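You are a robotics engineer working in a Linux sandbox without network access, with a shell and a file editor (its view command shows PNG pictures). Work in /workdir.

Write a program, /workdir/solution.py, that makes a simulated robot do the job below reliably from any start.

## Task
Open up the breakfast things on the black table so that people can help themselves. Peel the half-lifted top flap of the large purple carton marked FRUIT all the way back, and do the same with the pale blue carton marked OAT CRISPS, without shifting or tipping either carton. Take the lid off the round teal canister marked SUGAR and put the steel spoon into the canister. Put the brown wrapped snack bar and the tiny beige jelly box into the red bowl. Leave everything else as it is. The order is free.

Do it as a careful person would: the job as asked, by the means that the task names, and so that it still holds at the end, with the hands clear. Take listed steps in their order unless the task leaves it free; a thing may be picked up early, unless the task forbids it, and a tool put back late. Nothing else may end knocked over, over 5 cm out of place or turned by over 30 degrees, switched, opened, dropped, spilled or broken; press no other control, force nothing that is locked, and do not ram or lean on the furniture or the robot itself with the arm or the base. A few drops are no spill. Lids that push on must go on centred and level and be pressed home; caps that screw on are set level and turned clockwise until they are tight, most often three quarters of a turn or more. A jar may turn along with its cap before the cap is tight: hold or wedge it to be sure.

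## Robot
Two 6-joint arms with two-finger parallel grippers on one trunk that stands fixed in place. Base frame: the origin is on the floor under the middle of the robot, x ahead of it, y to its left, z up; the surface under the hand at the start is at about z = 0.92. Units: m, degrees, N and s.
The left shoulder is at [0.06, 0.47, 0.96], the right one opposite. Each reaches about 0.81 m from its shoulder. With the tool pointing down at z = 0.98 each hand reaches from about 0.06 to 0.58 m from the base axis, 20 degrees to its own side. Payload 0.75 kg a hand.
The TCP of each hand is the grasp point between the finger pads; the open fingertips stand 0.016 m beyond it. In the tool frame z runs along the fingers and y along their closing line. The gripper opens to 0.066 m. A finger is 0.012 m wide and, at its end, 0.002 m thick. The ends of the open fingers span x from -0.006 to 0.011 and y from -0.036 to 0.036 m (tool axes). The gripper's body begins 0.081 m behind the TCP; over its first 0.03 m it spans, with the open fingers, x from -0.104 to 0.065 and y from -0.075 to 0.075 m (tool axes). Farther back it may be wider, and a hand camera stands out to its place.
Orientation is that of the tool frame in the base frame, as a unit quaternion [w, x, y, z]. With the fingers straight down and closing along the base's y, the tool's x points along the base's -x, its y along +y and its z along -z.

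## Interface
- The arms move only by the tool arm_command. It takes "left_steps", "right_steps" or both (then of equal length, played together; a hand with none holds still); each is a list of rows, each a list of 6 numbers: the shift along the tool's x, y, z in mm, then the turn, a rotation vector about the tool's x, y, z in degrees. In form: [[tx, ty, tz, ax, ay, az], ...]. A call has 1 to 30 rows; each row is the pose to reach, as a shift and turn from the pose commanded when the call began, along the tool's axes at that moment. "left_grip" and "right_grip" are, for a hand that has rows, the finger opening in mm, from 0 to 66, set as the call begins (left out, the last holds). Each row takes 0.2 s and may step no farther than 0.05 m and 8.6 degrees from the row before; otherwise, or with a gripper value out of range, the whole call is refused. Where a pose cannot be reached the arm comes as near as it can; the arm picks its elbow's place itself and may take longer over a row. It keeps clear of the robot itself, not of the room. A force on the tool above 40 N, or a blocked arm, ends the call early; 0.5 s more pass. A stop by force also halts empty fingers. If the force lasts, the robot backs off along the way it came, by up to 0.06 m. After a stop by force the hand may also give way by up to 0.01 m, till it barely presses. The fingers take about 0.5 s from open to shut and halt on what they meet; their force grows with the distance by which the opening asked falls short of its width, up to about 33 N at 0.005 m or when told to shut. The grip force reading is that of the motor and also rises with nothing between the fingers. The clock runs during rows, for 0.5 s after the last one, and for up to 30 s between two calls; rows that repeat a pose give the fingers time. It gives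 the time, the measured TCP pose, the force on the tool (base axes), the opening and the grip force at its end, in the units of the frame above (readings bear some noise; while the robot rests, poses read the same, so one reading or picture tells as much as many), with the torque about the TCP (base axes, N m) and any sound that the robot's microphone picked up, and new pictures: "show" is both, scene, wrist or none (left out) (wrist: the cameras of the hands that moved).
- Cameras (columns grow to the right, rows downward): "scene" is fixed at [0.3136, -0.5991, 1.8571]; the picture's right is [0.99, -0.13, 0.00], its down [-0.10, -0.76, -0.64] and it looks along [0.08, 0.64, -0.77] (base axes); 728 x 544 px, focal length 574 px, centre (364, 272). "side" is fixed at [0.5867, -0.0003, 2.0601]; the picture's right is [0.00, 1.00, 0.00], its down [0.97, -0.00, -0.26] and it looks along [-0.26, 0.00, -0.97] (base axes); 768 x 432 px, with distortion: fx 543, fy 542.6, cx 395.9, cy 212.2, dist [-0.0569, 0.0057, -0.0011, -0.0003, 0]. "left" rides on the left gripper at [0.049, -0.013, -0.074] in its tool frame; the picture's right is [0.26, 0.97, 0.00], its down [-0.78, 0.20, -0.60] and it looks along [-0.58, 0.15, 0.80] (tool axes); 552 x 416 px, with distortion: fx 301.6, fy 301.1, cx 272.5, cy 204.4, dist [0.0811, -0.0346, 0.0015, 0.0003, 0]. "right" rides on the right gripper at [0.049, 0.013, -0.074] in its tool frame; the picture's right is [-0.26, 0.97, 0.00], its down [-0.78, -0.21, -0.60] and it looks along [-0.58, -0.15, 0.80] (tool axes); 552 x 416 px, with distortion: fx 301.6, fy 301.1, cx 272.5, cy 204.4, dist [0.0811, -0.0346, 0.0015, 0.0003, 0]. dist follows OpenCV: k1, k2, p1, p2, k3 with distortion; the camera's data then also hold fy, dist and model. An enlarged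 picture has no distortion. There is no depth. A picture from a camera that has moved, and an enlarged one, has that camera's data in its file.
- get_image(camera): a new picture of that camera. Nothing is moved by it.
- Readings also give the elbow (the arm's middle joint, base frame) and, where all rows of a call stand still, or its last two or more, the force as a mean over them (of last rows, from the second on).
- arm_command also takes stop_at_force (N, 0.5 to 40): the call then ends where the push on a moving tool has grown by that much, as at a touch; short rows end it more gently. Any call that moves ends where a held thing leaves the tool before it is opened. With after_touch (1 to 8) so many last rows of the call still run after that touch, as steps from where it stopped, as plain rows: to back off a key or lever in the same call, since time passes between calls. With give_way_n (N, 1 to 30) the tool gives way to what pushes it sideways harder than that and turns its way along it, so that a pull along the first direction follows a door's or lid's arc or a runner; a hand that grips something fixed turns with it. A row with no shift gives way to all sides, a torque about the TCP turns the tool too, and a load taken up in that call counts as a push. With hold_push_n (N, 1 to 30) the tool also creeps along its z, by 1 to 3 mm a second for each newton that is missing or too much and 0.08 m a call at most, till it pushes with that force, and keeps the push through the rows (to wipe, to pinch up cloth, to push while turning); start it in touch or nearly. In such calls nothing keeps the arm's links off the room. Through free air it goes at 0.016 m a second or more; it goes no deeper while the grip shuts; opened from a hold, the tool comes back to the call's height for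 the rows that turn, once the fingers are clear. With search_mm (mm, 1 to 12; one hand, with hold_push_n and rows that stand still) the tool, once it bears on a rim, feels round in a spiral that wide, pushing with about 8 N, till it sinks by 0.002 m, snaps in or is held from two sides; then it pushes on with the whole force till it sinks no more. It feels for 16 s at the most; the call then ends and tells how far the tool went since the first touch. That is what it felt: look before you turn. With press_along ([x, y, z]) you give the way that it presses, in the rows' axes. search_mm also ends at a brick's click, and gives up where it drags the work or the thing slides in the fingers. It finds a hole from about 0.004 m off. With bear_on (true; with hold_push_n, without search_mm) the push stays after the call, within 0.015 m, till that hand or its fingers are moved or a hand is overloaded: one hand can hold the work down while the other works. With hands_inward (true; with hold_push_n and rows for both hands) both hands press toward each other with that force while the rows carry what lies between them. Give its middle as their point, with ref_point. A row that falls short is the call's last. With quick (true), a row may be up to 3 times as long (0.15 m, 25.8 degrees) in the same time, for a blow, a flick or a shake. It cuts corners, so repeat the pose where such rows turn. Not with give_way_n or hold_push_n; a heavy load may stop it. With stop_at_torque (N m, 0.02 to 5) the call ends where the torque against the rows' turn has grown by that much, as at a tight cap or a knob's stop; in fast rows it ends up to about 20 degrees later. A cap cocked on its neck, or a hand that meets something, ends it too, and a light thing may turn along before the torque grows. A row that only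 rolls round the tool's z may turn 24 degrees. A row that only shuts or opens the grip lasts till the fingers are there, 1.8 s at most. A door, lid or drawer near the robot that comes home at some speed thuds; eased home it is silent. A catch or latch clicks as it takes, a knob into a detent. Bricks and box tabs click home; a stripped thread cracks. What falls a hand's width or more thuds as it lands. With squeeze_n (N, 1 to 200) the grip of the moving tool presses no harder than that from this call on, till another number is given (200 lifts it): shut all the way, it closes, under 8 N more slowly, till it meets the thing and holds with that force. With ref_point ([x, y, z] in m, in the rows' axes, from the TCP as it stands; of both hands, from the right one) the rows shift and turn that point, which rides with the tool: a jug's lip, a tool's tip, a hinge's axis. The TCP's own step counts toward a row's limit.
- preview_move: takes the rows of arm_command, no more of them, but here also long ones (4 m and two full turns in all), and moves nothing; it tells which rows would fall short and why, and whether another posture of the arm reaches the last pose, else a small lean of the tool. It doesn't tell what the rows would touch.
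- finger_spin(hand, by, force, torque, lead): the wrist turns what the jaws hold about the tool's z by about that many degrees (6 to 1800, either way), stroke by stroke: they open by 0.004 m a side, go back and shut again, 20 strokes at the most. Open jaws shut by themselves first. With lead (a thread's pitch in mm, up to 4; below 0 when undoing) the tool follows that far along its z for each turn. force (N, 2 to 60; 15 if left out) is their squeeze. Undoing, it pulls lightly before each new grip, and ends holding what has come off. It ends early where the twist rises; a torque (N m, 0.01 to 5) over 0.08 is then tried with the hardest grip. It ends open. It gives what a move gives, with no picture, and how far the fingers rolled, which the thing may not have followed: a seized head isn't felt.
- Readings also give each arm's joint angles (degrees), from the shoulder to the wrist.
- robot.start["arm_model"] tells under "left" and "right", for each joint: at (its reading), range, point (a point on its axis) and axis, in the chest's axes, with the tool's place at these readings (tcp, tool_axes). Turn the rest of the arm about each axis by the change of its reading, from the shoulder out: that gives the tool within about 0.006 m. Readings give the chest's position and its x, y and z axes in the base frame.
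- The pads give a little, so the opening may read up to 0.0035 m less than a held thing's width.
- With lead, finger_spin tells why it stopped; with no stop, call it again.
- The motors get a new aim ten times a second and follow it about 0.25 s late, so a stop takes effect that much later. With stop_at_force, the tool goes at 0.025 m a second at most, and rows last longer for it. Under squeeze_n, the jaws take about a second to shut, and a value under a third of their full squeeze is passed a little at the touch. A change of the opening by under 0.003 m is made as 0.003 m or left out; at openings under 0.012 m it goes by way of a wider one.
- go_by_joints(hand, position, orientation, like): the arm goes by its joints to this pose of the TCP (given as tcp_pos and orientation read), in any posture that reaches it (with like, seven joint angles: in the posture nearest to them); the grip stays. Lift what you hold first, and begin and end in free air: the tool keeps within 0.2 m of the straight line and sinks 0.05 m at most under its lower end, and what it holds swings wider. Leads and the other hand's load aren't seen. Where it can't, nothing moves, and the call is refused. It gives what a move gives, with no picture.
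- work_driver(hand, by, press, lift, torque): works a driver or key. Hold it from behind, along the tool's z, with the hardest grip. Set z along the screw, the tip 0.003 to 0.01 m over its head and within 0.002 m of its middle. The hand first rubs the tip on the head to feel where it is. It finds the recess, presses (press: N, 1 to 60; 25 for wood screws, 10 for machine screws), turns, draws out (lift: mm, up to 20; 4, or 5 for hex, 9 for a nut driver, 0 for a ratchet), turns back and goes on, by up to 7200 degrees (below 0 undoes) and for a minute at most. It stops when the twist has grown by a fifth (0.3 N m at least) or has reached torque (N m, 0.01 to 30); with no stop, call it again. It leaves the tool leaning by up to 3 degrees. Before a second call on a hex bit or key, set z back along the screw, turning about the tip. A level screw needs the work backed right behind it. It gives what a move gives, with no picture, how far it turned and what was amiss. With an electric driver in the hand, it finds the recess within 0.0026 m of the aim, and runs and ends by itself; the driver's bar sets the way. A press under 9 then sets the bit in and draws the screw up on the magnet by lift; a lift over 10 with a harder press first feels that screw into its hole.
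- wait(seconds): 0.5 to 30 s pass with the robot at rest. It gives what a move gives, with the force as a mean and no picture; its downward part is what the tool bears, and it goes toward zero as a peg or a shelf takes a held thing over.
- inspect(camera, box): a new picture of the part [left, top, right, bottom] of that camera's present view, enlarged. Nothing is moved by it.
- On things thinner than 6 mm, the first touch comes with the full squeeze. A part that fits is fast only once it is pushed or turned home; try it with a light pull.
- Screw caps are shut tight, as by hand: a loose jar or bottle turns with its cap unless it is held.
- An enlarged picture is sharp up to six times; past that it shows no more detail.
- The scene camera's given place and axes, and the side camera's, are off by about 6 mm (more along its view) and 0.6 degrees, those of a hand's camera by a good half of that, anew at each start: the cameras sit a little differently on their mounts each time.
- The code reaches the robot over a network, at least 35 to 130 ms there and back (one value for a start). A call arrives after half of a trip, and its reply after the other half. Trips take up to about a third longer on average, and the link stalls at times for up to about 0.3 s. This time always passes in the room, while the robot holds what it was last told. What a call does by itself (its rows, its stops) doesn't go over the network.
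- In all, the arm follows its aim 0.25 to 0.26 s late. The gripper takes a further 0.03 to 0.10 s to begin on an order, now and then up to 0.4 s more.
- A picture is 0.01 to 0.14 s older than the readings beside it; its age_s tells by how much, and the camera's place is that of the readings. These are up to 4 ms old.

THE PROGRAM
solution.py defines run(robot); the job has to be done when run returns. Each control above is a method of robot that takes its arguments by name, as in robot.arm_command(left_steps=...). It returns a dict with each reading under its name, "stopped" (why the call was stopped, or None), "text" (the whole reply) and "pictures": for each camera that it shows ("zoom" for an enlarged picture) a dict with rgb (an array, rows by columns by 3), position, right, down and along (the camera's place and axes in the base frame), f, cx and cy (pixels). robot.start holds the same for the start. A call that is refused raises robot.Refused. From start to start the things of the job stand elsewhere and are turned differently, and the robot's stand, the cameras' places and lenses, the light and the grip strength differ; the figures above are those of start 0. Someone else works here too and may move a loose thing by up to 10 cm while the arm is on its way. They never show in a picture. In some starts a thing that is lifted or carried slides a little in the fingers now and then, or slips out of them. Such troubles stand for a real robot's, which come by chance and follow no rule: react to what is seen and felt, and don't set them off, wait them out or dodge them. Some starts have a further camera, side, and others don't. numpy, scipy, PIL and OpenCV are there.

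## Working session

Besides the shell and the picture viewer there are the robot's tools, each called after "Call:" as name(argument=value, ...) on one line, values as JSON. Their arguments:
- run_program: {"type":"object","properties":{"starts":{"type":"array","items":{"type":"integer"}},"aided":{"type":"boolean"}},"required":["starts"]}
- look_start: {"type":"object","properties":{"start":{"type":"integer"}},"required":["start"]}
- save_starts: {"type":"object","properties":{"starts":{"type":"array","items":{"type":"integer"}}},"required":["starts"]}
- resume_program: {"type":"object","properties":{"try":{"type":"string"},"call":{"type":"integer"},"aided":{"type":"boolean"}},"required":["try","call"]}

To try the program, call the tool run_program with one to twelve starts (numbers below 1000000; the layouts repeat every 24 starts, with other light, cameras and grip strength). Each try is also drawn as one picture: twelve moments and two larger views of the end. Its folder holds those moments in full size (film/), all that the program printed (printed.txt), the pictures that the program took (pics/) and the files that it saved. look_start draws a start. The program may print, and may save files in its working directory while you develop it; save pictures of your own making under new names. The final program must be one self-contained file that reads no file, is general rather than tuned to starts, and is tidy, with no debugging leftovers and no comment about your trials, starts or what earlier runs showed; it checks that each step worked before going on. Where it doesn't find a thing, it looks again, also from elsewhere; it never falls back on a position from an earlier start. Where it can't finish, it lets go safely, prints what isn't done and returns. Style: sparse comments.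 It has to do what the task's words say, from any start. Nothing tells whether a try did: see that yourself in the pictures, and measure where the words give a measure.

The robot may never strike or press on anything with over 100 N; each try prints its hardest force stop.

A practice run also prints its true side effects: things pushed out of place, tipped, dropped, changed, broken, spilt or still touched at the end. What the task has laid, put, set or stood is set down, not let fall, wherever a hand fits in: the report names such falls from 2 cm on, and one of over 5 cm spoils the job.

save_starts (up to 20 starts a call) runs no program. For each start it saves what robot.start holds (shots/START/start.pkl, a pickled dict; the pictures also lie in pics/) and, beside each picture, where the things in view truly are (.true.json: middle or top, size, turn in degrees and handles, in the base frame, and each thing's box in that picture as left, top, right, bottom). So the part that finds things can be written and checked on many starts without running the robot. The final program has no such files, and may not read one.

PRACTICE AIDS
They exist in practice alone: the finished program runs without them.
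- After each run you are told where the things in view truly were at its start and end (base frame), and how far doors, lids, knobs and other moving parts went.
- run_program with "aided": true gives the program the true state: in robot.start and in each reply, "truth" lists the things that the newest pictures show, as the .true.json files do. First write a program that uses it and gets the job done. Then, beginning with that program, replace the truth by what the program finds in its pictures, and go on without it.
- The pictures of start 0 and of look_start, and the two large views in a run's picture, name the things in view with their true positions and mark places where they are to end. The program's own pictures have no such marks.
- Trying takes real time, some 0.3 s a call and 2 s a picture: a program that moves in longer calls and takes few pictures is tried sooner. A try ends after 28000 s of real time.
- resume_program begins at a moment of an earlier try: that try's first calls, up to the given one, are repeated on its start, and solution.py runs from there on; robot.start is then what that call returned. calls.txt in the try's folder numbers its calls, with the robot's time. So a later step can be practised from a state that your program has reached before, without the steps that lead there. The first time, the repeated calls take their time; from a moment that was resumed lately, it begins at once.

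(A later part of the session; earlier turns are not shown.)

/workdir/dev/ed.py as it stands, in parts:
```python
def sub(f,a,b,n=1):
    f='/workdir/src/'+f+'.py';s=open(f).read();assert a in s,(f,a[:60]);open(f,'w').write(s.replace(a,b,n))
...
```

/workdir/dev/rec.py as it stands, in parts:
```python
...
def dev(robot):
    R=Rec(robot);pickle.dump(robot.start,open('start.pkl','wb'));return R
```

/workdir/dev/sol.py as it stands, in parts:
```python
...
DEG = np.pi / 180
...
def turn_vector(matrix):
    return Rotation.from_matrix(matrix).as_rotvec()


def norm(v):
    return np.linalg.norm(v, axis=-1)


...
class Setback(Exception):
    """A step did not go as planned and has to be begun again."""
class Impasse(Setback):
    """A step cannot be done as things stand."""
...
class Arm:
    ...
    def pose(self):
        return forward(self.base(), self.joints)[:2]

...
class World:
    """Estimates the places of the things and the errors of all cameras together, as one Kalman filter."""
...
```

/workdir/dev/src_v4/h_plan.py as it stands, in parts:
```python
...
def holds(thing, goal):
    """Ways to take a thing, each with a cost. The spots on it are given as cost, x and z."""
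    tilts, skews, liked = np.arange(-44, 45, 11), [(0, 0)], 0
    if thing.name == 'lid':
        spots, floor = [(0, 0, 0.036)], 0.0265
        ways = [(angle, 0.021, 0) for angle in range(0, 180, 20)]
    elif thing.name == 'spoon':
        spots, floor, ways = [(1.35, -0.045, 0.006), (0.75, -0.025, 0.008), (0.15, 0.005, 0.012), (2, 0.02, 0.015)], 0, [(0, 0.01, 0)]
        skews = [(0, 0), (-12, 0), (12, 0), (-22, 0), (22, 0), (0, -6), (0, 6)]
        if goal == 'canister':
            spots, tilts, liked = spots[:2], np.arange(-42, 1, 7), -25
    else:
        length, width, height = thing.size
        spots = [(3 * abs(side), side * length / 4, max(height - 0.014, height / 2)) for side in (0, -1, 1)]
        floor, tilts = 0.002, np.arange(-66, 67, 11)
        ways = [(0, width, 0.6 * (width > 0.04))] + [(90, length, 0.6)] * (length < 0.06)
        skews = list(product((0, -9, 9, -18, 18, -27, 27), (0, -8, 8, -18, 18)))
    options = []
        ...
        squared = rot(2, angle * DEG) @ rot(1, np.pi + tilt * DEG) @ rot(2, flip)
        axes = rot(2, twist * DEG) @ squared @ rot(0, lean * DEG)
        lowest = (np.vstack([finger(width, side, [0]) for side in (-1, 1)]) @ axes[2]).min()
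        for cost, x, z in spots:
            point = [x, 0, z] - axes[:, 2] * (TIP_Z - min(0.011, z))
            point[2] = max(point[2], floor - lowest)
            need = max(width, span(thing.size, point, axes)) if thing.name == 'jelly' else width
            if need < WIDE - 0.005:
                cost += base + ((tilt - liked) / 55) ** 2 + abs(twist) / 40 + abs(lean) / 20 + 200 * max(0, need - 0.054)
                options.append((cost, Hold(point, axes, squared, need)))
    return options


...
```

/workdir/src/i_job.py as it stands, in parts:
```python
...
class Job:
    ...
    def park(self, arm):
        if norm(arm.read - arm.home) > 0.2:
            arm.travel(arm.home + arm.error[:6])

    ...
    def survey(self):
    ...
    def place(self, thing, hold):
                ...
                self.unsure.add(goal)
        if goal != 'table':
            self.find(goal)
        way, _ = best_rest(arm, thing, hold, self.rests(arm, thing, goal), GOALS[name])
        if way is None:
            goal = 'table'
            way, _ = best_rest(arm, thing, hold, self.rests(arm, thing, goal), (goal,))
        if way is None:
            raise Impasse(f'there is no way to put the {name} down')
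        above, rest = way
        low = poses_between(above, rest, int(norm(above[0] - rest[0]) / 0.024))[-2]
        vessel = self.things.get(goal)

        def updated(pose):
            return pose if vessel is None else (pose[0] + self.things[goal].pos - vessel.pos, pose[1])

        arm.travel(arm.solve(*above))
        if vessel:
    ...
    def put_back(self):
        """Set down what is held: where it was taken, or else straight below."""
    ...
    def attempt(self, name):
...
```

```bash
cd /workdir && ls -t dev/*.py | head -12; cat dev/t_spoonhold.py; cat dev/t_hold.py; for d in runs/03[1-7]*; do [ -f $d/dev.txt ] && echo -n "$d: " && grep -E " l rows.*grip0.0" $d/dev.txt | grep -oE "op0\.00[0-9]+ gf[0-9]+" | grep -v "op0.0000" | tr '\n' ' ' && echo; done 2>/dev/null | tail -40
```

```text
dev/t_twist2.py
dev/sol.py
dev/t_twist.py
dev/t_turn2.py
dev/t_swung.py
dev/t_turn.py
dev/vis3.py
dev/t_fl10.py
dev/t_gain3.py
dev/t_gain2.py
dev/t_gain.py
dev/t_fl9.py
"""which spoon holds reach into the canister"""
import sys;sys.path.insert(0,'/workdir/dev')
from wv import *
import sol,re,inspect
from multiprocessing import Pool
src=inspect.getsource(sol.holds);src2=inspect.getsource(sol.rests_in_canister)
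def one(a):
    lay,x,leans,lift=a
    z=float(np.interp(x,SPOON[:,0],SPOON[:,1]))+0.001
    exec(src.replace('spots[:1], np.arange(-42, 1, 7), -21','[(%f,0,%f)], np.arange(-56, 1, 7), -28'%(x,z)),sol.__dict__)
    exec(src2.replace('(26, 18)',leans).replace('0.009',str(lift)),sol.__dict__)
    st,th=shot(lay);R=type('R',(),dict(start=st))();J=Job(R);J.things.update(true_things(th))
    J.things['canister'].covered=False
    for n in CARTONS: J.things[n].flap=FLAP_OPEN
    arm=J.arms['left'];t=J.things['spoon'];rests=sol.rests_in_canister(J.things['canister'])
    h=sol.best_hold(arm,t,rests,('canister',))
    if not h: return '--'
    del J.things['spoon'];way,c=best_rest(arm,t,h,rests,('canister',))
    fr=way[1][1]@h.squared.T;gap=arm.room(poses_between(*way,3),hand_balls(h.width+0.01))
    return '%s%d/%d/%d'%('f' if h.squared[0,0]>0 else 'n',round(np.degrees(np.arcsin(h.squared[0,2]))),round(np.degrees(np.arccos(-fr[2,0]))),gap*1e3)
if __name__=='__main__':
    for x,leans,lift in eval(sys.argv[1]):
        print(x,leans,lift,' '.join(Pool(2).map(one,[(l,x,leans,lift) for l in range(24)])),flush=True)
"""chosen spoon holds for all layouts, and up to which pivot the insertion is still possible"""
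import sys;sys.path.insert(0,'/workdir/dev')
from dry import *
def one(s):
    G,R,T=load(s);J=G['Job'](R);J.survey();D=G['DEG'];J.things['canister'].covered=False;J.arm=J.arms['left']
    for n in('oat','fruit'): J.things[n].flap=170*D
    sp=J.things['spoon'];rests=G['rests_in_canister'](J.things['canister']);t0=time.time()
    for arm in J.arms.values():
        h=G['best_hold'](arm,sp,rests,('canister',))
        if h: break
    else: return 'L%d none'%s
    t=time.time()-t0;J.world.lose(sp);ok=''
    w,c=G['best_rest'](arm,sp,h,rests,('canister',));gaps=[arm.room(G['poses_between'](*w,6),G['hand_balls'](o),('table',))*1e3 for o in(.008,.022,.036)]
    sign=1 if h.squared[0,0]>0 else -1
    for a in range(0,61,10):
        h2=G['replace'](h,squared=h.squared@G['rot'](1,sign*a*D))
        _,c=G['best_rest'](arm,sp,h2,rests,('canister',));ok+=' %4.1f'%c
    return 'L%2d %s x%.0f tilt%.0f tw%.0f t%.1f |%s gaps %s pitch%.0f'%(s,arm.name[0],h.point[0]*1e3,np.arcsin(h.squared[0,2])/D,G['norm'](G['turn_vector'](h.axes.T@h.squared))/D,t,ok,np.round(gaps),np.arcsin(-w[1][1][2,2])/D)
from multiprocessing import Pool
for o in Pool(2).imap(one,range(24)): print(o,flush=True)
runs/031_start10: op0.0099 gf23 op0.0022 gf6 op0.0015 gf23 op0.0050 gf23 op0.0022 gf6 op0.0015 gf23 op0.0015 gf23 op0.0015 gf23 op0.0015 gf22 op0.0015 gf22 op0.0015 gf23 
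runs/031_start108: op0.0099 gf27 op0.0099 gf26 op0.0099 gf27 op0.0099 gf27 
runs/031_start110: op0.0097 gf33 op0.0096 gf33 op0.0096 gf33 
runs/031_start3: op0.0099 gf33 op0.0099 gf34 
runs/032_start10: op0.0099 gf24 op0.0022 gf6 op0.0015 gf23 op0.0015 gf23 op0.0015 gf23 
runs/032_start108: op0.0099 gf27 
runs/032_start110: 
runs/032_start14: 
runs/032_start24: op0.0014 gf31 op0.0021 gf7 op0.0014 gf30 op0.0014 gf31 
runs/032_start3: op0.0097 gf33 op0.0099 gf33 op0.0099 gf33 op0.0099 gf33 
runs/033_start10: op0.0022 gf6 op0.0015 gf23 op0.0015 gf23 op0.0015 gf23 op0.0015 gf24 op0.0015 gf23 op0.0015 gf23 
runs/033_start110: 
runs/033_start14: 
runs/033_start19: 
runs/034_start10: op0.0087 gf23 op0.0087 gf23 
runs/034_start108: op0.0081 gf27 op0.0081 gf26 
runs/034_start13: op0.0014 gf33 op0.0014 gf33 
runs/034_start14: op0.0084 gf20 op0.0084 gf20 
runs/034_start21: op0.0081 gf33 op0.0083 gf33 
runs/034_start8: op0.0086 gf22 op0.0086 gf22 
runs/036_start116: op0.0081 gf25 op0.0081 gf25 
runs/036_start120: 
runs/036_start121: op0.0082 gf33 op0.0082 gf33 
runs/037_start121: 
runs/037_start8: 
```

```bash
cd /workdir && cat > /tmp/ed1.py <<'E'
import sys;sys.path.insert(0,'/workdir/dev')
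from ed import *
sub('src/h_plan.py',"    tilts, skews, liked = np.arange(-44, 45, 11), [(0, 0)], 0\n","    tilts, skews, liked, leeway = np.arange(-44, 45, 11), [(0, 0)], 0, 40\n")
sub('src/h_plan.py',"        skews = [(0, 0), (-12, 0), (12, 0), (-22, 0), (22, 0), (0, -6), (0, 6)]\n","        skews, leeway = [(0, 0), (-12, 0), (12, 0), (-22, 0), (22, 0), (0, -6), (0, 6)], 10  # twisted jaws may roll it over\n")
sub('src/h_plan.py',"abs(twist) / 40","abs(twist) / leeway")
sub('src/i_job.py',"""            raise Impasse(f'there is no way to put the {name} down')
""","""            self.put_back()
            raise Setback(f'the {name} has to be taken in another way')
""")
E
cat dev/ed.py; python3 /tmp/ed1.py; diff -r src dev/src_v4 | grep -c '^[<>]'
cat > dev/e19.py <<'E'
def run(robot):
    """dev: lid and spoon only, with the hold used"""
    R=dev(robot);J=Job(R);st=World.spoon_turn;pk=Job.pick
    def tl(): T=R.truth['spoon'];return 't%d'%T.get('tilt',0)
    def p(J,name,h):
        pk(J,name,h)
        if name=='spoon':
            rv=turn_vector(h.axes@h.squared.T)/DEG
            print(' hold x%.3f a%d tw%d ln%d op%.4f gf%.0f'%(h.point[0],np.arccos(h.squared[0,2])/DEG,round(rv[2]),round(norm(rv[:2])),J.arm.opening,R.last.get('left_grasp_force')))
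    def s(W,arm,hold,*a):
        r=st(W,arm,hold,*a)
        if hold.width<.011: print(' turn',round(r/DEG),tl(),'planned t%d'%(np.arcsin(-(arm.pose[1]@hold.squared.T)[2,0])/DEG),arm.opening)
        return r
    World.spoon_turn=s;Job.pick=p
    J.survey();J.attempt('lid');J.attempt('spoon');J.spoon_in or J.attempt('spoon');print(J.spoon_in);J.park(J.arm)
E
python3 dev/build.py dev/rec.py dev/e19.py; cat dev/build.py
du -sh runs; df -h /workdir | tail -1
```

```text
def sub(f,a,b,n=1):
    f='/workdir/src/'+f+'.py';s=open(f).read();assert a in s,(f,a[:60]);open(f,'w').write(s.replace(a,b,n))
def between(f,a,b,new):
    f='/workdir/src/'+f+'.py';s=open(f).read();i=s.index(a);j=s.index(b,i) if b else len(s);open(f,'w').write(s[:i]+new+s[j:])
45
import glob,sys
src=''.join(open(f).read() for f in sorted(glob.glob('/workdir/src/*.py')))
open('/workdir/dev/sol.py','w').write(src)
if len(sys.argv)>1:
    open('/workdir/solution.py','w').write(src+''.join('\n'+open(f).read() for f in sys.argv[1:] if f!='final'))
15G	runs
/dev/vda        252G   18G   65G  22% /Traceback (most recent call last):
  File "/tmp/ed1.py", line 3, in <module>
    sub('src/h_plan.py',"    tilts, skews, liked = np.arange(-44, 45, 11), [(0, 0)], 0\n","    tilts, skews, liked, leeway = np.arange(-44, 45, 11), [(0, 0)], 0, 40\n")
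    ~~~^^^^^^^^^^^^^^^^^^^^^^^^^^^^^^^^^^^^^^^^^^^^^^^^^^^^^^^^^^^^^^^^^^^^^^^^^^^^^^^^^^^^^^^^^^^^^^^^^^^^^^^^^^^^^^^^^^^^^^^^^^^^^^^^^^^^^^^^^^^^^^^^^^^^^^^^^^^^^^^^^
  File "/workdir/dev/ed.py", line 2, in sub
    f='/workdir/src/'+f+'.py';s=open(f).read();assert a in s,(f,a[:60]);open(f,'w').write(s.replace(a,b,n))
                                ~~~~^^^
FileNotFoundError: [Errno 2] No such file or directory: '/workdir/src/src/h_plan.py.py'
```

```bash
cd /workdir && sed -i "s#'src/h_plan.py'#'h_plan'#; s#'src/i_job.py'#'i_job'#" /tmp/ed1.py && python3 /tmp/ed1.py && python3 dev/build.py dev/rec.py dev/e19.py && diff -r src dev/src_v4 | grep -c '^[<>]' && grep -n "leeway" src/h_plan.py
```

```text
54
93:    tilts, skews, liked, leeway = np.arange(-44, 45, 11), [(0, 0)], 0, 40
99:        skews, leeway = [(0, 0), (-12, 0), (12, 0), (-22, 0), (22, 0), (0, -6), (0, 6)], 10  # twisted jaws may roll it over
118:                cost += base + ((tilt - liked) / 55) ** 2 + abs(twist) / leeway + abs(lean) / 20 + 200 * max(0, need - 0.054)
```

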